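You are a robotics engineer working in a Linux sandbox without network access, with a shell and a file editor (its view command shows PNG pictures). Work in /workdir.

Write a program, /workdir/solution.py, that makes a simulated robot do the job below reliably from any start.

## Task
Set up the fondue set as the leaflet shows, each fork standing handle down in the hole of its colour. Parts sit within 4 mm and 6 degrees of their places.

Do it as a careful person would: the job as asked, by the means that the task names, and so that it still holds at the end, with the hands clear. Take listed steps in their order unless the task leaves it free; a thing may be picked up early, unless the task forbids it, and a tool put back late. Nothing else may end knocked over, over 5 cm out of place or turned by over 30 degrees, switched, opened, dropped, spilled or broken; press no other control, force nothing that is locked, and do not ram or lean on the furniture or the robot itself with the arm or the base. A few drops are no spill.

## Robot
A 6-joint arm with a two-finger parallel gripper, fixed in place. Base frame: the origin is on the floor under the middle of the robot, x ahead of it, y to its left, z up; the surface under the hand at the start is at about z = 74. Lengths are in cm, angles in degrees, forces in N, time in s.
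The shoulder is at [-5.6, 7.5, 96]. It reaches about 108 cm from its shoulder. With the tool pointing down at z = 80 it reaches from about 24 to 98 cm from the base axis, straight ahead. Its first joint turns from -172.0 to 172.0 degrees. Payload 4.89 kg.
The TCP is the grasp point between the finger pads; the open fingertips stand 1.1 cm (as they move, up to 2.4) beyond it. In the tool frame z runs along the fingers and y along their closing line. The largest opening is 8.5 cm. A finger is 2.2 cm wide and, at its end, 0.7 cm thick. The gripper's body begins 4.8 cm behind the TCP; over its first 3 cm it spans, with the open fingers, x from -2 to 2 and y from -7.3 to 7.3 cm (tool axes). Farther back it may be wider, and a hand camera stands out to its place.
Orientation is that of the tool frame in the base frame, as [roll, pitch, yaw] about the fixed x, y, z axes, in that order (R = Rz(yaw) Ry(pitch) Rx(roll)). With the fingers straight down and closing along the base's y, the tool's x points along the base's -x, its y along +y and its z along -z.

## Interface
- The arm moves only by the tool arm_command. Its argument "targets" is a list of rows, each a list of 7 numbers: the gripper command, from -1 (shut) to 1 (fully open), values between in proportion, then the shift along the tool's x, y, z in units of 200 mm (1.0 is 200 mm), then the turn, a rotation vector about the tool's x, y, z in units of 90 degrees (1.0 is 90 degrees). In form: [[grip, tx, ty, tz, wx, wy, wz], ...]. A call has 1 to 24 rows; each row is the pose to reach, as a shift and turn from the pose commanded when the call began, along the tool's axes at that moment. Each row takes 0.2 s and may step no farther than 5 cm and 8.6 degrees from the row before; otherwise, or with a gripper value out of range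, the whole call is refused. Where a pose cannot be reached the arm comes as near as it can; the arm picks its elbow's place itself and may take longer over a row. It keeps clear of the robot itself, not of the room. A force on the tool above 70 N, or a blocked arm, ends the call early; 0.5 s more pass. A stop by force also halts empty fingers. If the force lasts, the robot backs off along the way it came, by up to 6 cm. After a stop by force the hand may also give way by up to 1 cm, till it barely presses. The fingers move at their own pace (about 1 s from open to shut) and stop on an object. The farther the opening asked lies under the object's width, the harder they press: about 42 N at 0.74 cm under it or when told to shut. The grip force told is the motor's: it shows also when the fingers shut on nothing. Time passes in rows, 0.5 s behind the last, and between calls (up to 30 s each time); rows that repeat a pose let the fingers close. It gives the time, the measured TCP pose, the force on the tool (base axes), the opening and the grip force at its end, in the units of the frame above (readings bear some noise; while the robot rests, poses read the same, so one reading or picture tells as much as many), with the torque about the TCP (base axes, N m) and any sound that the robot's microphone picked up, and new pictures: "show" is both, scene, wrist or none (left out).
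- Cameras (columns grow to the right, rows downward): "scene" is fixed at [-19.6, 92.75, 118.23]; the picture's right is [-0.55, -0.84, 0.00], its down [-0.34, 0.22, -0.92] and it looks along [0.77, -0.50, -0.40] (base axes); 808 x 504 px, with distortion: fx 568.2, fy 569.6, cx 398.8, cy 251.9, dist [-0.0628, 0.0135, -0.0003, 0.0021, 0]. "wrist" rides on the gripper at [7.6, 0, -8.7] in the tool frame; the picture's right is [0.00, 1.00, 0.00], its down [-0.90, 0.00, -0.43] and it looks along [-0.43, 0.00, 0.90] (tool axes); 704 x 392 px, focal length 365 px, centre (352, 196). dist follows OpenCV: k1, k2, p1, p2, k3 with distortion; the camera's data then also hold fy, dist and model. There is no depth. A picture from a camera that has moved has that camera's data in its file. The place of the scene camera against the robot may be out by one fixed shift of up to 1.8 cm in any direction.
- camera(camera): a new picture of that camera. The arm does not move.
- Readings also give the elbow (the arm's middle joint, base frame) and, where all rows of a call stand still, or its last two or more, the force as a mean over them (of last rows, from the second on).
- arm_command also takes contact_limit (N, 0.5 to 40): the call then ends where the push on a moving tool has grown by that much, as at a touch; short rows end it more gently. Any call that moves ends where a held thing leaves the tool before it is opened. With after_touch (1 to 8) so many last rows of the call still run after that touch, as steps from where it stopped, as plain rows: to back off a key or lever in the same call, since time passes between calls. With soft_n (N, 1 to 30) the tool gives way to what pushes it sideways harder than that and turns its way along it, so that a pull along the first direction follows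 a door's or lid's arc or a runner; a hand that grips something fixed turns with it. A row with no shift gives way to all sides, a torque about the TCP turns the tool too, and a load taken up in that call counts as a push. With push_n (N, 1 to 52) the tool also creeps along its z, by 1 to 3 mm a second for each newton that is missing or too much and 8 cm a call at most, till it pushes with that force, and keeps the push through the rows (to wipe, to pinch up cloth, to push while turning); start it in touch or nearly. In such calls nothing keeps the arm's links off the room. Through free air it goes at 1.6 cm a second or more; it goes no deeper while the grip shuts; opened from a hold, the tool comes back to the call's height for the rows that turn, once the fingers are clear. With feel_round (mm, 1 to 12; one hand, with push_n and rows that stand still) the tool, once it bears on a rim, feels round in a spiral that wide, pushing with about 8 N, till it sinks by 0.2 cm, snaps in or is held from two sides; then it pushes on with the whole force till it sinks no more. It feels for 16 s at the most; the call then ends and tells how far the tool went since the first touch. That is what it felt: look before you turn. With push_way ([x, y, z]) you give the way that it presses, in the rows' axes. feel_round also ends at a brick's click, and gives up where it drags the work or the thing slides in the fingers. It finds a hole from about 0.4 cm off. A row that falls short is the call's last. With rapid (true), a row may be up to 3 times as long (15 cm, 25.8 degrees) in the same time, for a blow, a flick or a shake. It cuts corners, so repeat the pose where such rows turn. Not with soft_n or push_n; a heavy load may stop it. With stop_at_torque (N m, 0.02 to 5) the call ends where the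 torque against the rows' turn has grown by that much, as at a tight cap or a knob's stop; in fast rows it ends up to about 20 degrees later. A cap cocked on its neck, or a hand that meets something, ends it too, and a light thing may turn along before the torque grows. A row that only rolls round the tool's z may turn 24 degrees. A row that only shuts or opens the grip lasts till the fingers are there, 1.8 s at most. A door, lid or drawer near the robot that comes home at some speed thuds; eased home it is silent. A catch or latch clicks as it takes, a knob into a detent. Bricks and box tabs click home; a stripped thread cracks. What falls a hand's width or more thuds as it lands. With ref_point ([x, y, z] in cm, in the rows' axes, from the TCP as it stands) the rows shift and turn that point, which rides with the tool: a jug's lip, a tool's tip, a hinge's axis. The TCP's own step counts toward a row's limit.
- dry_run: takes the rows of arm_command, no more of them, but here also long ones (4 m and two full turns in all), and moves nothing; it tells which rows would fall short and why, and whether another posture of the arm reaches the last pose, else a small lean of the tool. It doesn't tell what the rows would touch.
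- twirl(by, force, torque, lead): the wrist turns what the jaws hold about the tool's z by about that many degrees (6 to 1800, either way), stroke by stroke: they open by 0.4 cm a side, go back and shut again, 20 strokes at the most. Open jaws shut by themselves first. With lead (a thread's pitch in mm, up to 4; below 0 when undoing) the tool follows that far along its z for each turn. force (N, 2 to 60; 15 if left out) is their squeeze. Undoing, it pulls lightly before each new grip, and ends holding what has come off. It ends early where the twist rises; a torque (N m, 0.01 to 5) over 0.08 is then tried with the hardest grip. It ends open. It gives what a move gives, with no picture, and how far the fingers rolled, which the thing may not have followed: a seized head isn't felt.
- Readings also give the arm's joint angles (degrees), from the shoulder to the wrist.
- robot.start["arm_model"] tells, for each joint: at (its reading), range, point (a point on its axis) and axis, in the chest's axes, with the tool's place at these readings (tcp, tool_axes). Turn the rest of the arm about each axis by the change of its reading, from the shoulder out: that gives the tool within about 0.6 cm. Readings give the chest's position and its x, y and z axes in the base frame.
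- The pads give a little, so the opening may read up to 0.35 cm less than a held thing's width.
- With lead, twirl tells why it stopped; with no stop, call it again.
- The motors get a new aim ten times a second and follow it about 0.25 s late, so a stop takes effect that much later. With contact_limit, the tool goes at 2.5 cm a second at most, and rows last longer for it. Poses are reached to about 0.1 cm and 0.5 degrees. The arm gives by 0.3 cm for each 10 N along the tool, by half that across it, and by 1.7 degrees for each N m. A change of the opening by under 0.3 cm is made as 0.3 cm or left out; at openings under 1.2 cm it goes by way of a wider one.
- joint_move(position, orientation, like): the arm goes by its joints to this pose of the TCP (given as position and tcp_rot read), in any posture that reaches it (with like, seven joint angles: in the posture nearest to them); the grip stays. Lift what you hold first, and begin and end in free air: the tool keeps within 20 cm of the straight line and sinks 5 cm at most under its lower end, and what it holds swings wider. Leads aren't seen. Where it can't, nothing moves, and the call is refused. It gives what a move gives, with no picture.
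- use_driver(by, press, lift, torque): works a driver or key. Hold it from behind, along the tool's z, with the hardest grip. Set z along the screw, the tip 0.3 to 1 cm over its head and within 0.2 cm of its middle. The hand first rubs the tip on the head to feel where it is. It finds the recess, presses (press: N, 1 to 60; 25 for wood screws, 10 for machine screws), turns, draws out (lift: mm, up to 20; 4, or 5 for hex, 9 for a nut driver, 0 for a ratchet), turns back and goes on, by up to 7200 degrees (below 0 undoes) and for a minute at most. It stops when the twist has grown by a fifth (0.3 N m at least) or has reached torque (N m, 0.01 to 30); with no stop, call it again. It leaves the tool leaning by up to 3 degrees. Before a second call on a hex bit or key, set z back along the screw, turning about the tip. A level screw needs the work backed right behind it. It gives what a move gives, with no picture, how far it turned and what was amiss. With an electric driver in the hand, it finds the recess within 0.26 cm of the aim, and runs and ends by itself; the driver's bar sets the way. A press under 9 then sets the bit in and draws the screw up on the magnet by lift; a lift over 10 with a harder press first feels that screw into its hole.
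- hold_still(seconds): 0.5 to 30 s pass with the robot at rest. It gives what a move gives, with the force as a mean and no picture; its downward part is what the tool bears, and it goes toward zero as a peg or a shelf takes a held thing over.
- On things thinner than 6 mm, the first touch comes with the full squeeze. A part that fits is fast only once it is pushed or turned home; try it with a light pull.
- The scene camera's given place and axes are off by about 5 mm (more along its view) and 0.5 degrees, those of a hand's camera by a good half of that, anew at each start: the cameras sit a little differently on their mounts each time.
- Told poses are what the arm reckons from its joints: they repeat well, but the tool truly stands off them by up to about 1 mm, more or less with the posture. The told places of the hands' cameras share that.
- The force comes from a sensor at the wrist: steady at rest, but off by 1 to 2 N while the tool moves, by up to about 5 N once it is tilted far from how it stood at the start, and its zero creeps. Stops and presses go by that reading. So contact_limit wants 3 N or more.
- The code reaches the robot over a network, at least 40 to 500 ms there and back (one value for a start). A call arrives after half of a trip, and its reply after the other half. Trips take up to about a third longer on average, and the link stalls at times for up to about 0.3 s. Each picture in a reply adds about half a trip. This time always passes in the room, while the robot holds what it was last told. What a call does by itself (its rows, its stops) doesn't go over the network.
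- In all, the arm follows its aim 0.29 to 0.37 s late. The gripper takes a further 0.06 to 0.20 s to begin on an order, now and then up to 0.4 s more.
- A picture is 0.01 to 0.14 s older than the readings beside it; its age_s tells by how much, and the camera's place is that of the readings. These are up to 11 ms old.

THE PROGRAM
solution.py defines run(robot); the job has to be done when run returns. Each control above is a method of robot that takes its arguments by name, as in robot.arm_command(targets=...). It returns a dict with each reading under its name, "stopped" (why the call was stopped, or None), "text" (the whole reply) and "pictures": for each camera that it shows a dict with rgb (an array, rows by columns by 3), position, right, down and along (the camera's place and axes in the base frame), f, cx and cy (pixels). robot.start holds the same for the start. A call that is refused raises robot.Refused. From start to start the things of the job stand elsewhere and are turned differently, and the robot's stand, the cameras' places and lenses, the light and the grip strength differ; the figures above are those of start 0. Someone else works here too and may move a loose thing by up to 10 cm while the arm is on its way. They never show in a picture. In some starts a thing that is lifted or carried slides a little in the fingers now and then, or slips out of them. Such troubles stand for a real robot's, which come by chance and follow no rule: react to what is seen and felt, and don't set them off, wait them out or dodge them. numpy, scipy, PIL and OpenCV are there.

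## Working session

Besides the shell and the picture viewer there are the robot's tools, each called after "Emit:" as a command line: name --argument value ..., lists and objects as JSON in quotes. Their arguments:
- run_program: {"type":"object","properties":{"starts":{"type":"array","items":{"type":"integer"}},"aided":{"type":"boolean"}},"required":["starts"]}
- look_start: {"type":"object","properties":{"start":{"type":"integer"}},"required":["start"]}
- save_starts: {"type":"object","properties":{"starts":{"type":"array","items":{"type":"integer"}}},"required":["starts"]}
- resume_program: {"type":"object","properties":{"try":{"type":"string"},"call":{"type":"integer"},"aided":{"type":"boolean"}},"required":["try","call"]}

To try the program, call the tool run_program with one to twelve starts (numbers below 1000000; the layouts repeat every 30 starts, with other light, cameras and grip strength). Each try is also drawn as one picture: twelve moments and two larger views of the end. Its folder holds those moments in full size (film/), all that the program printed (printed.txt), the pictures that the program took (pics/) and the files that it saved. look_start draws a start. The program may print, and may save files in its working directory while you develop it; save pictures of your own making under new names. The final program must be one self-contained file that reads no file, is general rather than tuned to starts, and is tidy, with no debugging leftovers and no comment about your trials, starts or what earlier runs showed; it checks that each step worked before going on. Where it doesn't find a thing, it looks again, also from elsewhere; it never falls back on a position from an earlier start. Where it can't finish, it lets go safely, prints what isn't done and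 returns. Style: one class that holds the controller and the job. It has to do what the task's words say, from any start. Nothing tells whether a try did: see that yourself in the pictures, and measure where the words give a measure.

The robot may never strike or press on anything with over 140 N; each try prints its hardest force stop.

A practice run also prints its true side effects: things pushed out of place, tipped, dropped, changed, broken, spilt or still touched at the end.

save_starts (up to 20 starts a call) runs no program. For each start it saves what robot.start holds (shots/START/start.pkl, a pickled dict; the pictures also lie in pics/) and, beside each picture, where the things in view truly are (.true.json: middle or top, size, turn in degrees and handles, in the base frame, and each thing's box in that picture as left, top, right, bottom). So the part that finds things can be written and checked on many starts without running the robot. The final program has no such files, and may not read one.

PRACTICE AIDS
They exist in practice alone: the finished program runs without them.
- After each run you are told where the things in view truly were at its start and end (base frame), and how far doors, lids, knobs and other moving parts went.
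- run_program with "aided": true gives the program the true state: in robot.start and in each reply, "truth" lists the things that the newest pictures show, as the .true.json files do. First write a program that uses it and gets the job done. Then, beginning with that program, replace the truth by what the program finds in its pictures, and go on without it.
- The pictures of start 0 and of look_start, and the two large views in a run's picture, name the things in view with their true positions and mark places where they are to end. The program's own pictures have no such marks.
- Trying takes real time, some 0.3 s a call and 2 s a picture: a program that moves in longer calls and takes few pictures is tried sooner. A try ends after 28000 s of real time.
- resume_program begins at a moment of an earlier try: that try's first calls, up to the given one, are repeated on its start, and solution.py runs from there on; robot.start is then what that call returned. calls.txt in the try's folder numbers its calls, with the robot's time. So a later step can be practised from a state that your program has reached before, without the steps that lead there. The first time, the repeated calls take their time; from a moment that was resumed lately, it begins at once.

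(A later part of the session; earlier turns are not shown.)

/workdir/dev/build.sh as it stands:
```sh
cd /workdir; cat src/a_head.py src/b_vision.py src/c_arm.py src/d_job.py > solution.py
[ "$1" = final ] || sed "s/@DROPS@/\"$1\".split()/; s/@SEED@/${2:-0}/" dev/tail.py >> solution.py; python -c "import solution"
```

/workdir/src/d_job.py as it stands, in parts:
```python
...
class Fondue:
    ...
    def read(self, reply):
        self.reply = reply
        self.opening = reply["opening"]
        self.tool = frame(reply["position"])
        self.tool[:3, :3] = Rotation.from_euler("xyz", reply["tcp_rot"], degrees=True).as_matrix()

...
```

```bash
cd /workdir && sh dev/build.sh final && tail -3 solution.py && md5sum solution.py && grep -c "" solution.py && grep -n -i "truth\|open(\|pickle" solution.py; python -m pyflakes solution.py 2>&1 | head
```

```text
def run(robot):
    Fondue(robot).work()
4ed2c0d0dd1cc51941c755d26523dd72  solution.py
1064
python3.13: No module named pyflakes
```

Emit:
run_program --starts '[3006,3038,3072,3106,3140,3172,3204,3238,3270,3301,3333,3365]'

```text
start 3006: the program ran to its end; ended at 684 s after 252 calls; force stops 0; side effects: none; picture: runs/030_start3006/film.png
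truly, at the start (base frame, cm): fondue board middle [62.6, 47.4, 75.4], turned -31.0 degrees; stand leg middle [33.9, 71.2, 79.4], turned -48.0 degrees; stand leg middle [37.9, 66.7, 79.4], turned -48.0 degrees; stand leg middle [41.9, 62.3, 79.4], turned -48.0 degrees; candle cup middle [28.6, 65.2, 75.2], turned -48.0 degrees; tea light middle [35.2, 57.7, 75.2], turned -48.0 degrees; pot ring middle [45.3, 73.4, 75.7], turned -48.0 degrees; fondue pot middle [85.3, 29.2, 77.6], turned -42.0 degrees; red fondue fork middle [74.8, 17.8, 76.0], turned 140.0 degrees; yellow fondue fork middle [77.5, 20.8, 76.0], turned 140.0 degrees; blue fondue fork middle [72.2, 14.8, 76.0], turned 140.0 degrees; pot tray middle [80.6, 24.0, 75.1], turned -42.0 degrees
truly, at the end (base frame, cm): fondue board middle [62.7, 47.4, 75.4], turned -31.0 degrees; stand leg middle [62.9, 43.8, 79.6], turned -34.0 degrees; stand leg middle [63.1, 53.9, 79.6], turned -79.0 degrees; stand leg middle [54.3, 49.1, 79.6], turned -93.0 degrees; candle cup middle [60.1, 48.9, 77.0], turned -17.0 degrees; tea light middle [60.0, 48.8, 77.9], turned -50.0 degrees; pot ring middle [60.2, 48.9, 83.8], turned -32.0 degrees; fondue pot middle [58.0, 50.2, 86.6], turned -32.0 degrees; red fondue fork middle [67.6, 38.5, 84.2], turned 148.0 degrees; yellow fondue fork middle [70.1, 42.8, 84.2], turned 148.0 degrees; blue fondue fork middle [72.8, 47.0, 84.2], turned 143.0 degrees; pot tray middle [80.6, 24.0, 75.1], turned -42.0 degrees; fondue set leaflet middle [84.4, 68.5, 87.3], turned -49.0 degrees
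candle cup: the fingers did not close on it
The fondue set is set up.

start 3038: the program ran to its end; ended at 602 s after 226 calls; force stops 0; side effects: none; picture: runs/030_start3038/film.png
truly, at the start (base frame, cm): fondue board middle [55.6, 47.0, 75.4], turned -16.0 degrees; stand leg middle [24.5, 72.3, 79.4], turned -39.0 degrees; stand leg middle [29.2, 68.6, 79.4], turned -39.0 degrees; stand leg middle [33.9, 64.8, 79.4], turned -39.0 degrees; candle cup middle [20.3, 65.5, 75.2], turned -39.0 degrees; tea light middle [28.1, 59.2, 75.2], turned -39.0 degrees; pot ring middle [35.5, 76.4, 75.7], turned -39.0 degrees; fondue pot middle [83.1, 28.8, 77.6], turned -48.0 degrees; red fondue fork middle [71.4, 18.6, 76.0], turned 134.0 degrees; yellow fondue fork middle [74.4, 21.3, 76.0], turned 134.0 degrees; blue fondue fork middle [68.4, 16.0, 76.0], turned 134.0 degrees; pot tray middle [77.8, 24.2, 75.1], turned -48.0 degrees
truly, at the end (base frame, cm): fondue board middle [55.6, 47.0, 75.4], turned -16.0 degrees; stand leg middle [56.8, 43.6, 79.6], turned -24.0 degrees; stand leg middle [54.4, 53.4, 79.6], turned -54.0 degrees; stand leg middle [47.1, 46.4, 79.6], turned -69.0 degrees; candle cup middle [52.7, 47.8, 77.0], turned -40.0 degrees; tea light middle [52.7, 47.8, 77.9], turned -25.0 degrees; pot ring middle [52.7, 47.8, 83.8], turned -17.0 degrees; fondue pot middle [50.4, 48.5, 86.6], turned -16.0 degrees; red fondue fork middle [62.7, 39.7, 84.2], turned 164.0 degrees; yellow fondue fork middle [64.0, 44.5, 84.2], turned 164.0 degrees; blue fondue fork middle [65.4, 49.3, 84.2], turned 160.0 degrees; pot tray middle [77.8, 24.2, 75.1], turned -48.0 degrees; fondue set leaflet middle [77.5, 72.9, 87.3], turned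 -49.0 degrees
The fondue set is set up.

start 3072: the program ran to its end; ended at 636 s after 229 calls; force stops 0; side effects: none; picture: runs/030_start3072/film.png
truly, at the start (base frame, cm): fondue board middle [48.0, 48.3, 75.4], turned -37.0 degrees; stand leg middle [19.0, 72.5, 79.4], turned -41.0 degrees; stand leg middle [23.5, 68.6, 79.4], turned -41.0 degrees; stand leg middle [28.1, 64.7, 79.4], turned -41.0 degrees; candle cup middle [14.5, 65.8, 75.2], turned -41.0 degrees; tea light middle [22.1, 59.3, 75.2], turned -41.0 degrees; pot ring middle [30.1, 76.2, 75.7], turned -41.0 degrees; fondue pot middle [75.4, 28.5, 77.6], turned -61.0 degrees; red fondue fork middle [61.7, 21.3, 76.0], turned 120.0 degrees; yellow fondue fork middle [65.2, 23.2, 76.0], turned 120.0 degrees; blue fondue fork middle [58.2, 19.4, 76.0], turned 120.0 degrees; burner tray middle [24.8, 70.1, 75.0], turned -41.0 degrees
truly, at the end (base frame, cm): fondue board middle [48.0, 48.3, 75.4], turned -37.0 degrees; stand leg middle [47.9, 44.8, 79.6], turned -41.0 degrees; stand leg middle [49.2, 54.8, 79.6], turned -86.0 degrees; stand leg middle [39.9, 50.9, 79.6], turned -101.0 degrees; candle cup middle [45.6, 50.2, 77.0], turned -63.0 degrees; tea light middle [45.6, 50.1, 77.9], turned -43.0 degrees; pot ring middle [45.7, 50.2, 83.8], turned -37.0 degrees; fondue pot middle [43.7, 51.6, 86.6], turned -37.0 degrees; red fondue fork middle [52.1, 39.0, 84.2], turned 143.0 degrees; yellow fondue fork middle [55.1, 43.0, 84.2], turned 143.0 degrees; blue fondue fork middle [58.1, 47.0, 84.2], turned 143.0 degrees; pot tray middle [69.2, 25.2, 75.1], turned -61.0 degrees; fondue set leaflet middle [71.1, 70.2, 87.3], turned -44.0 degrees
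tea light: the fingers did not close on it
The fondue set is set up.

start 3106: the program ran to its end; ended at 652 s after 215 calls; force stops 0; side effects: none; picture: runs/030_start3106/film.png
truly, at the start (base frame, cm): fondue board middle [49.5, 48.2, 75.4], turned -26.0 degrees; stand leg middle [19.0, 71.8, 79.4], turned -37.0 degrees; stand leg middle [23.8, 68.2, 79.4], turned -37.0 degrees; stand leg middle [28.7, 64.6, 79.4], turned -37.0 degrees; candle cup middle [15.1, 64.7, 75.2], turned -37.0 degrees; tea light middle [23.1, 58.8, 75.2], turned -37.0 degrees; pot ring middle [29.8, 76.2, 75.7], turned -37.0 degrees; fondue pot middle [71.8, 28.3, 77.6], turned -37.0 degrees; red fondue fork middle [62.2, 16.1, 76.0], turned 145.0 degrees; yellow fondue fork middle [64.6, 19.3, 76.0], turned 145.0 degrees; blue fondue fork middle [59.9, 12.9, 76.0], turned 145.0 degrees; pot tray middle [67.5, 22.8, 75.1], turned -37.0 degrees
truly, at the end (base frame, cm): fondue board middle [49.5, 48.2, 75.4], turned -26.0 degrees; stand leg middle [50.0, 44.7, 79.6], turned -37.0 degrees; stand leg middle [49.3, 54.7, 79.6], turned -67.0 degrees; stand leg middle [40.9, 49.1, 79.6], turned -71.0 degrees; candle cup middle [46.8, 49.4, 77.0], turned -44.0 degrees; tea light middle [46.8, 49.4, 77.9], turned -50.0 degrees; pot ring middle [46.8, 49.5, 83.8], turned -26.0 degrees; fondue pot middle [44.6, 50.5, 86.6], turned -26.0 degrees; red fondue fork middle [55.2, 39.8, 84.2], turned 154.0 degrees; yellow fondue fork middle [57.3, 44.3, 84.2], turned 154.0 degrees; blue fondue fork middle [59.5, 48.8, 84.2], turned 154.0 degrees; pot tray middle [67.5, 22.8, 75.1], turned -37.0 degrees; fondue set leaflet middle [69.9, 71.4, 87.3], turned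 -44.0 degrees
The fondue set is set up.

start 3140: the program ran to its end; ended at 590 s after 207 calls; force stops 0; side effects: none; picture: runs/030_start3140/film.png
truly, at the start (base frame, cm): fondue board middle [47.6, 39.8, 75.4], turned -16.0 degrees; stand leg middle [18.0, 64.9, 79.4], turned -36.0 degrees; stand leg middle [22.9, 61.3, 79.4], turned -36.0 degrees; stand leg middle [27.8, 57.8, 79.4], turned -36.0 degrees; candle cup middle [14.2, 57.8, 75.2], turned -36.0 degrees; tea light middle [22.3, 51.9, 75.2], turned -36.0 degrees; pot ring middle [28.7, 69.5, 75.7], turned -36.0 degrees; fondue pot middle [73.4, 23.3, 77.6], turned -46.0 degrees; red fondue fork middle [62.0, 12.8, 76.0], turned 136.0 degrees; yellow fondue fork middle [64.9, 15.5, 76.0], turned 136.0 degrees; blue fondue fork middle [59.2, 10.0, 76.0], turned 136.0 degrees; burner tray middle [24.1, 63.0, 75.0], turned -36.0 degrees; green napkin middle [2.3, 93.6, 76.0], its own corners [[-1.7, 84.5, 74.1], [-5.6, 95.8, 74.0], [-1.8, 94.7, 76.9], [16.4, 92.9, 74.1]], 25% lying open
truly, at the end (base frame, cm): fondue board middle [47.6, 39.8, 75.4], turned -16.0 degrees; stand leg middle [48.7, 36.5, 79.6], turned -21.0 degrees; stand leg middle [46.3, 46.2, 79.6], turned -66.0 degrees; stand leg middle [39.0, 39.2, 79.6], turned -81.0 degrees; candle cup middle [44.7, 40.6, 77.0], turned -37.0 degrees; tea light middle [44.6, 40.6, 77.9], turned -23.0 degrees; pot ring middle [44.8, 40.6, 83.8], turned -16.0 degrees; fondue pot middle [42.3, 41.2, 86.6], turned -14.0 degrees; red fondue fork middle [54.7, 32.6, 84.2], turned 164.0 degrees; yellow fondue fork middle [56.1, 37.4, 84.2], turned 164.0 degrees; blue fondue fork middle [57.5, 42.2, 84.2],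 turned 163.0 degrees; pot tray middle [68.3, 18.5, 75.1], turned -46.0 degrees; fondue set leaflet middle [69.3, 64.4, 87.3], turned -46.0 degrees
The fondue set is set up.

start 3172: the program ran to its end; ended at 575 s after 215 calls; force stops 0; side effects: none; picture: runs/030_start3172/film.png
truly, at the start (base frame, cm): fondue board middle [52.2, 45.7, 75.4], turned -44.0 degrees; stand leg middle [22.2, 65.2, 79.4], turned -22.0 degrees; stand leg middle [27.7, 62.9, 79.4], turned -22.0 degrees; stand leg middle [33.3, 60.6, 79.4], turned -22.0 degrees; candle cup middle [20.1, 57.4, 75.2], turned -22.0 degrees; tea light middle [29.3, 53.6, 75.2], turned -22.0 degrees; pot ring middle [31.5, 72.2, 75.7], turned -22.0 degrees; fondue pot middle [79.9, 24.0, 77.6], turned -67.0 degrees; red fondue fork middle [65.5, 18.2, 76.0], turned 115.0 degrees; yellow fondue fork middle [69.2, 19.8, 76.0], turned 115.0 degrees; blue fondue fork middle [61.9, 16.6, 76.0], turned 115.0 degrees; pot tray middle [73.4, 21.3, 75.1], turned -67.0 degrees
truly, at the end (base frame, cm): fondue board middle [52.2, 45.7, 75.4], turned -44.0 degrees; stand leg middle [51.7, 42.2, 79.6], turned -37.0 degrees; stand leg middle [54.0, 52.0, 79.6], turned -8.0 degrees; stand leg middle [44.4, 49.2, 79.6], turned -8.0 degrees; candle cup middle [50.0, 47.8, 77.0], turned -52.0 degrees; tea light middle [50.0, 47.7, 77.9], turned -36.0 degrees; pot ring middle [50.1, 47.8, 83.8], turned -44.0 degrees; fondue pot middle [48.4, 49.5, 86.6], turned -44.0 degrees; red fondue fork middle [55.2, 36.1, 84.2], turned 136.0 degrees; yellow fondue fork middle [58.6, 39.7, 84.2], turned 136.0 degrees; blue fondue fork middle [62.1, 43.2, 84.2], turned 136.0 degrees; pot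 tray middle [73.4, 21.3, 75.1], turned -67.0 degrees; fondue set leaflet middle [72.2, 67.2, 87.3], turned -47.0 degrees
The fondue set is set up.

start 3204: the program ran to its end; ended at 631 s after 222 calls; force stops 0; side effects: none; picture: runs/030_start3204/film.png
truly, at the start (base frame, cm): fondue board middle [36.8, 45.1, 75.4], turned -53.0 degrees; stand leg middle [7.7, 68.7, 79.4], turned -34.0 degrees; stand leg middle [12.7, 65.3, 79.4], turned -34.0 degrees; stand leg middle [17.7, 62.0, 79.4], turned -34.0 degrees; candle cup middle [4.1, 61.4, 75.2], turned -34.0 degrees; tea light middle [12.5, 55.9, 75.2], turned -34.0 degrees; pot ring middle [18.3, 73.7, 75.7], turned -34.0 degrees; fondue pot middle [64.0, 25.2, 77.6], turned -50.0 degrees; red fondue fork middle [52.0, 15.4, 76.0], turned 132.0 degrees; yellow fondue fork middle [55.1, 18.0, 76.0], turned 132.0 degrees; blue fondue fork middle [49.0, 12.8, 76.0], turned 132.0 degrees; burner tray middle [13.8, 67.0, 75.0], turned -34.0 degrees
truly, at the end (base frame, cm): fondue board middle [36.8, 45.1, 75.4], turned -53.0 degrees; stand leg middle [35.7, 41.7, 79.6], turned -79.0 degrees; stand leg middle [39.7, 51.0, 79.6], turned -94.0 degrees; stand leg middle [29.7, 49.8, 79.6], turned -94.0 degrees; candle cup middle [35.0, 47.5, 77.0], turned -87.0 degrees; tea light middle [35.0, 47.6, 77.9], turned -72.0 degrees; pot ring middle [35.1, 47.6, 83.8], turned -54.0 degrees; fondue pot middle [33.5, 49.3, 86.6], turned -50.0 degrees; red fondue fork middle [38.1, 35.1, 84.2], turned 127.0 degrees; yellow fondue fork middle [42.1, 38.1, 84.2], turned 127.0 degrees; blue fondue fork middle [46.1, 41.0, 84.2], turned 127.0 degrees; pot tray middle [58.6, 20.7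, 75.1], turned -50.0 degrees; fondue set leaflet middle [59.6, 67.6, 87.3], turned -41.0 degrees
The fondue set is set up.

start 3238: the program ran to its end; ended at 644 s after 199 calls; force stops 0; side effects: none; picture: runs/030_start3238/film.png
truly, at the start (base frame, cm): fondue board middle [45.6, 50.9, 75.4], turned -49.0 degrees; stand leg middle [18.4, 77.6, 79.4], turned -71.0 degrees; stand leg middle [20.3, 71.9, 79.4], turned -71.0 degrees; stand leg middle [22.3, 66.2, 79.4], turned -71.0 degrees; candle cup middle [11.1, 74.0, 75.2], turned -71.0 degrees; tea light middle [14.4, 64.6, 75.2], turned -71.0 degrees; pot ring middle [29.8, 75.1, 75.7], turned -71.0 degrees; fondue pot middle [69.4, 30.9, 77.6], turned -44.0 degrees; red fondue fork middle [58.3, 20.0, 76.0], turned 137.0 degrees; yellow fondue fork middle [61.1, 22.9, 76.0], turned 137.0 degrees; blue fondue fork middle [55.5, 17.2, 76.0], turned 137.0 degrees; pot tray middle [64.4, 26.0, 75.1], turned -44.0 degrees
truly, at the end (base frame, cm): fondue board middle [45.6, 50.9, 75.4], turned -49.0 degrees; stand leg middle [44.7, 47.4, 79.6], turned -86.0 degrees; stand leg middle [48.0, 56.9, 79.6], turned -102.0 degrees; stand leg middle [38.2, 55.0, 79.6], turned -116.0 degrees; candle cup middle [43.6, 53.1, 77.0], turned -106.0 degrees; tea light middle [43.6, 53.1, 77.9], turned -91.0 degrees; pot ring middle [43.7, 53.2, 83.8], turned -49.0 degrees; fondue pot middle [42.0, 54.9, 86.6], turned -49.0 degrees; red fondue fork middle [47.7, 41.0, 84.2], turned 131.0 degrees; yellow fondue fork middle [51.5, 44.3, 84.2], turned 131.0 degrees; blue fondue fork middle [55.2, 47.5, 84.2], turned 131.0 degrees; pot tray middle [64.4, 26.0, 75.1], turned -45.0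 degrees; fondue set leaflet middle [66.4, 72.1, 87.3], turned -48.0 degrees
The fondue set is set up.

start 3270: the program ran to its end; ended at 589 s after 205 calls; force stops 0; side effects: none; picture: runs/030_start3270/film.png
truly, at the start (base frame, cm): fondue board middle [55.6, 48.5, 75.4], turned -39.0 degrees; stand leg middle [24.2, 70.5, 79.4], turned -36.0 degrees; stand leg middle [29.1, 67.0, 79.4], turned -36.0 degrees; stand leg middle [33.9, 63.5, 79.4], turned -36.0 degrees; candle cup middle [20.3, 63.5, 75.2], turned -36.0 degrees; tea light middle [28.5, 57.6, 75.2], turned -36.0 degrees; pot ring middle [34.9, 75.2, 75.7], turned -36.0 degrees; fondue pot middle [80.7, 28.7, 77.6], turned -51.0 degrees; red fondue fork middle [68.5, 19.0, 76.0], turned 131.0 degrees; yellow fondue fork middle [71.6, 21.6, 76.0], turned 131.0 degrees; blue fondue fork middle [65.4, 16.5, 76.0], turned 131.0 degrees
truly, at the end (base frame, cm): fondue board middle [55.6, 48.5, 75.4], turned -39.0 degrees; stand leg middle [55.3, 45.0, 79.6], turned -36.0 degrees; stand leg middle [47.5, 51.4, 79.6], turned -96.0 degrees; candle cup middle [53.3, 50.4, 77.0], turned -60.0 degrees; tea light middle [53.2, 50.3, 77.9], turned -45.0 degrees; pot ring middle [53.3, 50.5, 83.8], turned -39.0 degrees; fondue pot middle [51.4, 51.9, 86.6], turned -40.0 degrees; red fondue fork middle [59.2, 39.0, 84.2], turned 141.0 degrees; yellow fondue fork middle [62.4, 42.9, 84.2], turned 140.0 degrees; blue fondue fork middle [65.6, 46.8, 84.2], turned 141.0 degrees; pot tray middle [75.2, 24.3, 75.1], turned -51.0 degrees; fondue set leaflet middle [76.6, 70.3, 87.3], turned -50.0 degrees
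The fondue set is set up.

start 3301: the program ran to its end; ended at 591 s after 214 calls; force stops 0; side effects: none; picture: runs/030_start3301/film.png
truly, at the start (base frame, cm): fondue board middle [33.8, 50.0, 75.4], turned -41.0 degrees; stand leg middle [2.9, 71.8, 79.4], turned -36.0 degrees; stand leg middle [7.8, 68.3, 79.4], turned -36.0 degrees; stand leg middle [12.7, 64.8, 79.4], turned -36.0 degrees; candle cup middle [-0.9, 64.7, 75.2], turned -36.0 degrees; tea light middle [7.2, 58.9, 75.2], turned -36.0 degrees; pot ring middle [13.7, 76.4, 75.7], turned -36.0 degrees; fondue pot middle [60.3, 28.2, 77.6], turned -63.0 degrees; red fondue fork middle [46.4, 21.3, 76.0], turned 119.0 degrees; yellow fondue fork middle [50.0, 23.2, 76.0], turned 119.0 degrees; blue fondue fork middle [42.8, 19.5, 76.0], turned 119.0 degrees; burner tray middle [9.0, 69.9, 75.0], turned -36.0 degrees
truly, at the end (base frame, cm): fondue board middle [33.8, 50.0, 75.4], turned -41.0 degrees; stand leg middle [33.5, 46.4, 79.6], turned -66.0 degrees; stand leg middle [35.4, 56.3, 79.6], turned -81.0 degrees; stand leg middle [25.9, 53.1, 79.6], turned -96.0 degrees; candle cup middle [31.6, 52.0, 77.0], turned -77.0 degrees; tea light middle [31.6, 51.9, 77.9], turned -77.0 degrees; pot ring middle [31.6, 52.0, 83.8], turned -41.0 degrees; fondue pot middle [29.9, 53.6, 86.6], turned -43.0 degrees; red fondue fork middle [37.2, 40.4, 84.2], turned 139.0 degrees; yellow fondue fork middle [40.5, 44.2, 84.2], turned 139.0 degrees; blue fondue fork middle [43.8, 48.0, 84.2], turned 139.0 degrees; pot tray middle [54.0, 25.0, 75.1], turned -63.0 degrees; fondue set leaflet middle [55.4, 72.4, 87.3], turned -36.0 degrees
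The fondue set is set up.

start 3333: the program ran to its end; ended at 636 s after 221 calls; force stops 0; side effects: none; picture: runs/030_start3333/film.png
truly, at the start (base frame, cm): fondue board middle [50.8, 45.2, 75.4], turned -58.0 degrees; stand leg middle [20.1, 67.1, 79.4], turned -32.0 degrees; stand leg middle [25.2, 64.0, 79.4], turned -32.0 degrees; stand leg middle [30.3, 60.8, 79.4], turned -32.0 degrees; candle cup middle [16.7, 59.8, 75.2], turned -32.0 degrees; tea light middle [25.2, 54.5, 75.2], turned -32.0 degrees; pot ring middle [30.4, 72.5, 75.7], turned -32.0 degrees; fondue pot middle [78.4, 25.6, 77.6], turned -34.0 degrees; red fondue fork middle [69.6, 12.8, 76.0], turned 148.0 degrees; yellow fondue fork middle [71.8, 16.2, 76.0], turned 148.0 degrees; blue fondue fork middle [67.3, 9.5, 76.0], turned 148.0 degrees; burner tray middle [26.2, 65.7, 75.0], turned -32.0 degrees
truly, at the end (base frame, cm): fondue board middle [50.8, 45.2, 75.4], turned -58.0 degrees; stand leg middle [49.4, 42.0, 79.6], turned -62.0 degrees; stand leg middle [54.1, 50.9, 79.6], turned -107.0 degrees; stand leg middle [44.0, 50.5, 79.6], turned -122.0 degrees; candle cup middle [49.1, 47.9, 77.0], turned -74.0 degrees; tea light middle [49.1, 47.8, 77.9], turned -60.0 degrees; pot ring middle [49.2, 47.8, 83.8], turned -58.0 degrees; fondue pot middle [48.0, 49.9, 86.6], turned -59.0 degrees; red fondue fork middle [51.3, 35.1, 84.2], turned 122.0 degrees; yellow fondue fork middle [55.5, 37.8, 84.2], turned 122.0 degrees; blue fondue fork middle [59.7, 40.5, 84.2], turned 122.0 degrees; pot tray middle [74.4, 19.8, 75.1], turned -34.0 degrees; fondue set leaflet middle [74.6, 65.6, 87.3], turned -45.0 degrees
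The fondue set is set up.

start 3365: the program ran to its end; ended at 630 s after 218 calls; force stops 0; side effects: none; picture: runs/030_start3365/film.png
truly, at the start (base frame, cm): fondue board middle [41.0, 48.0, 75.4], turned -58.0 degrees; stand leg middle [9.9, 72.2, 79.4], turned -35.0 degrees; stand leg middle [14.8, 68.8, 79.4], turned -35.0 degrees; stand leg middle [19.7, 65.3, 79.4], turned -35.0 degrees; candle cup middle [6.1, 65.1, 75.2], turned -35.0 degrees; tea light middle [14.2, 59.4, 75.2], turned -35.0 degrees; pot ring middle [20.6, 76.9, 75.7], turned -35.0 degrees; fondue pot middle [65.3, 29.5, 77.6], turned -29.0 degrees; red fondue fork middle [57.5, 16.1, 76.0], turned 152.0 degrees; yellow fondue fork middle [59.4, 19.6, 76.0], turned 152.0 degrees; blue fondue fork middle [55.5, 12.6, 76.0], turned 152.0 degrees; pot tray middle [61.8, 23.4, 75.1], turned -29.0 degrees
truly, at the end (base frame, cm): fondue board middle [41.0, 48.0, 75.4], turned -58.0 degrees; stand leg middle [39.6, 44.7, 79.6], turned -66.0 degrees; stand leg middle [44.3, 53.6, 79.6], turned -100.0 degrees; stand leg middle [34.3, 53.3, 79.6], turned -110.0 degrees; candle cup middle [39.4, 50.4, 77.0], turned -94.0 degrees; tea light middle [39.3, 50.5, 77.9], turned -79.0 degrees; pot ring middle [39.3, 50.5, 83.8], turned -58.0 degrees; fondue pot middle [38.2, 52.5, 86.6], turned -58.0 degrees; red fondue fork middle [41.3, 37.8, 84.2], turned 122.0 degrees; yellow fondue fork middle [45.6, 40.5, 84.2], turned 122.0 degrees; blue fondue fork middle [49.8, 43.1, 84.2], turned 122.0 degrees; pot tray middle [61.8, 23.4, 75.1], turned -29.0 degrees; fondue set leaflet middle [64.1, 70.2, 87.3], turned -37.0 degrees
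The fondue set is set up.
```

```bash
cd /workdir && cat > dev/judge.py <<'E'
import numpy as np,sys
# start | board x y yaw | legs.. | cup | light | ring x y yaw | pot x y yaw | red x y yaw | yellow | blue
for l in sys.stdin.read().strip().split('\n'):
    s,b,legs,cup,tea,ring,pot,r,y,bl=[np.array(p.split(),float) for p in l.split('|')]
    a=np.radians(b[2]); R=np.array([[np.cos(a),np.sin(a)],[-np.sin(a),np.cos(a)]]); loc=lambda p:R@(p[:2]-b[:2])+(3,0)
    H=[5.8*np.array([np.cos(t),np.sin(t)]) for t in np.radians([210,90,330])]; n=np.linalg.norm; w=lambda v,p:(v+p/2)%p-p/2
    e=dict(legs=max(min(n(loc(p)-h) for h in H) for p in legs.reshape(-1,2)),cup=n(loc(cup)),light=n(loc(tea)),ring=n(loc(ring)),pot=n(loc(pot)-(-2.4,0)),forks=max(n(loc(p)-(11.8,k)) for p,k in((r,-5),(y,0),(bl,5))))
    print(int(s[0]),' '.join('%s %.1f'%(k,10*v) for k,v in e.items()),'mm | ring %d pot %d twist'%(w(ring[2]-b[2],120),w(pot[2]-b[2],360)),[int(w(p[2]-b[2],180)) for p in(r,y,bl)])
E
python dev/judge.py <<'E'
3006|62.7 47.4 -31|62.9 43.8 63.1 53.9 54.3 49.1|60.1 48.9|60.0 48.8|60.2 48.9 -32|58.0 50.2 -32|67.6 38.5 148|70.1 42.8 148|72.8 47.0 143
3038|55.6 47.0 -16|56.8 43.6 54.4 53.4 47.1 46.4|52.7 47.8|52.7 47.8|52.7 47.8 -17|50.4 48.5 -16|62.7 39.7 164|64.0 44.5 164|65.4 49.3 160
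3072|48.0 48.3 -37|47.9 44.8 49.2 54.8 39.9 50.9|45.6 50.2|45.6 50.1|45.7 50.2 -37|43.7 51.6 -37|52.1 39.0 143|55.1 43.0 143|58.1 47.0 143
3106|49.5 48.2 -26|50.0 44.7 49.3 54.7 40.9 49.1|46.8 49.4|46.8 49.4|46.8 49.5 -26|44.6 50.5 -26|55.2 39.8 154|57.3 44.3 154|59.5 48.8 154
3140|47.6 39.8 -16|48.7 36.5 46.3 46.2 39.0 39.2|44.7 40.6|44.6 40.6|44.8 40.6 -16|42.3 41.2 -14|54.7 32.6 164|56.1 37.4 164|57.5 42.2 163
3172|52.2 45.7 -44|51.7 42.2 54.0 52.0 44.4 49.2|50.0 47.8|50.0 47.7|50.1 47.8 -44|48.4 49.5 -44|55.2 36.1 136|58.6 39.7 136|62.1 43.2 136
3204|36.8 45.1 -53|35.7 41.7 39.7 51.0 29.7 49.8|35.0 47.5|35.0 47.6|35.1 47.6 -54|33.5 49.3 -50|38.1 35.1 127|42.1 38.1 127|46.1 41.0 127
3238|45.6 50.9 -49|44.7 47.4 48.0 56.9 38.2 55.0|43.6 53.1|43.6 53.1|43.7 53.2 -49|42.0 54.9 -49|47.7 41.0 131|51.5 44.3 131|55.2 47.5 131
3270|55.6 48.5 -39|55.3 45.0 47.5 51.4|53.3 50.4|53.2 50.3|53.3 50.5 -39|51.4 51.9 -40|59.2 39.0 141|62.4 42.9 140|65.6 46.8 141
3301|33.8 50.0 -41|33.5 46.4 35.4 56.3 25.9 53.1|31.6 52.0|31.6 51.9|31.6 52.0 -41|29.9 53.6 -43|37.2 40.4 139|40.5 44.2 139|43.8 48.0 139
3333|50.8 45.2 -58|49.4 42.0 54.1 50.9 44.0 50.5|49.1 47.9|49.1 47.8|49.2 47.8 -58|48.0 49.9 -59|51.3 35.1 122|55.5 37.8 122|59.7 40.5 122
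3365|41.0 48.0 -58|39.6 44.7 44.3 53.6 34.3 53.3|39.4 50.4|39.3 50.5|39.3 50.5 -58|38.2 52.5 -58|41.3 37.8 122|45.6 40.5 122|49.8 43.1 122
E
python - <<'E'
import cv2,glob,numpy as np
ims=[]
for d in sorted(glob.glob('/workdir/runs/030_*')):
    fs=sorted(glob.glob(d+'/pics/*_wrist.png'),key=lambda f:int(f.split('/')[-1].split('_')[0]))
    a=cv2.resize(cv2.imread(fs[-1]),None,fx=.55,fy=.55,interpolation=cv2.INTER_AREA); cv2.putText(a,d[-4:],(4,16),0,.55,(0,255,255),2); ims.append(a)
cv2.imwrite('/tmp/a.png',np.vstack([np.hstack(ims[i:i+3]) for i in range(0,12,3)]))
E
```

```text
3006 legs 0.8 cup 0.5 light 1.9 ring 0.8 pot 0.7 forks 1.6 mm | ring -1 pot -1 twist [-1, -1, -6]
3038 legs 0.9 cup 0.3 light 0.3 ring 0.3 pot 0.1 forks 1.0 mm | ring -1 pot 0 twist [0, 0, -4]
3072 legs 1.2 cup 0.9 light 0.1 ring 1.3 pot 0.5 forks 0.8 mm | ring 0 pot 0 twist [0, 0, 0]
3106 legs 1.2 cup 1.2 light 1.2 ring 0.2 pot 0.8 forks 1.2 mm | ring 0 pot 0 twist [0, 0, 0]
3140 legs 0.9 cup 0.3 light 1.2 ring 0.9 pot 1.4 forks 0.7 mm | ring 0 pot 2 twist [0, 0, -1]
3172 legs 0.8 cup 0.4 light 0.9 ring 0.6 pot 1.0 forks 1.8 mm | ring 0 pot 0 twist [0, 0, 0]
3204 legs 0.7 cup 0.1 light 1.0 ring 1.5 pot 1.2 forks 0.8 mm | ring -1 pot 3 twist [0, 0, 0]
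3238 legs 0.8 cup 0.7 light 0.7 ring 0.8 pot 0.9 forks 1.3 mm | ring 0 pot 0 twist [0, 0, 0]
3270 legs 1.1 cup 0.3 light 1.1 ring 1.2 pot 0.0 forks 1.2 mm | ring 0 pot -1 twist [0, -1, 0]
3301 legs 1.1 cup 0.7 light 0.9 ring 0.7 pot 1.8 forks 0.8 mm | ring 0 pot -2 twist [0, 0, 0]
3333 legs 1.0 cup 1.9 light 1.2 ring 0.6 pot 1.4 forks 1.1 mm | ring 0 pot -1 twist [0, 0, 0]
3365 legs 0.5 cup 1.4 light 1.2 ring 1.2 pot 1.0 forks 1.5 mm | ring 0 pot 0 twist [0, 0, 0]
```

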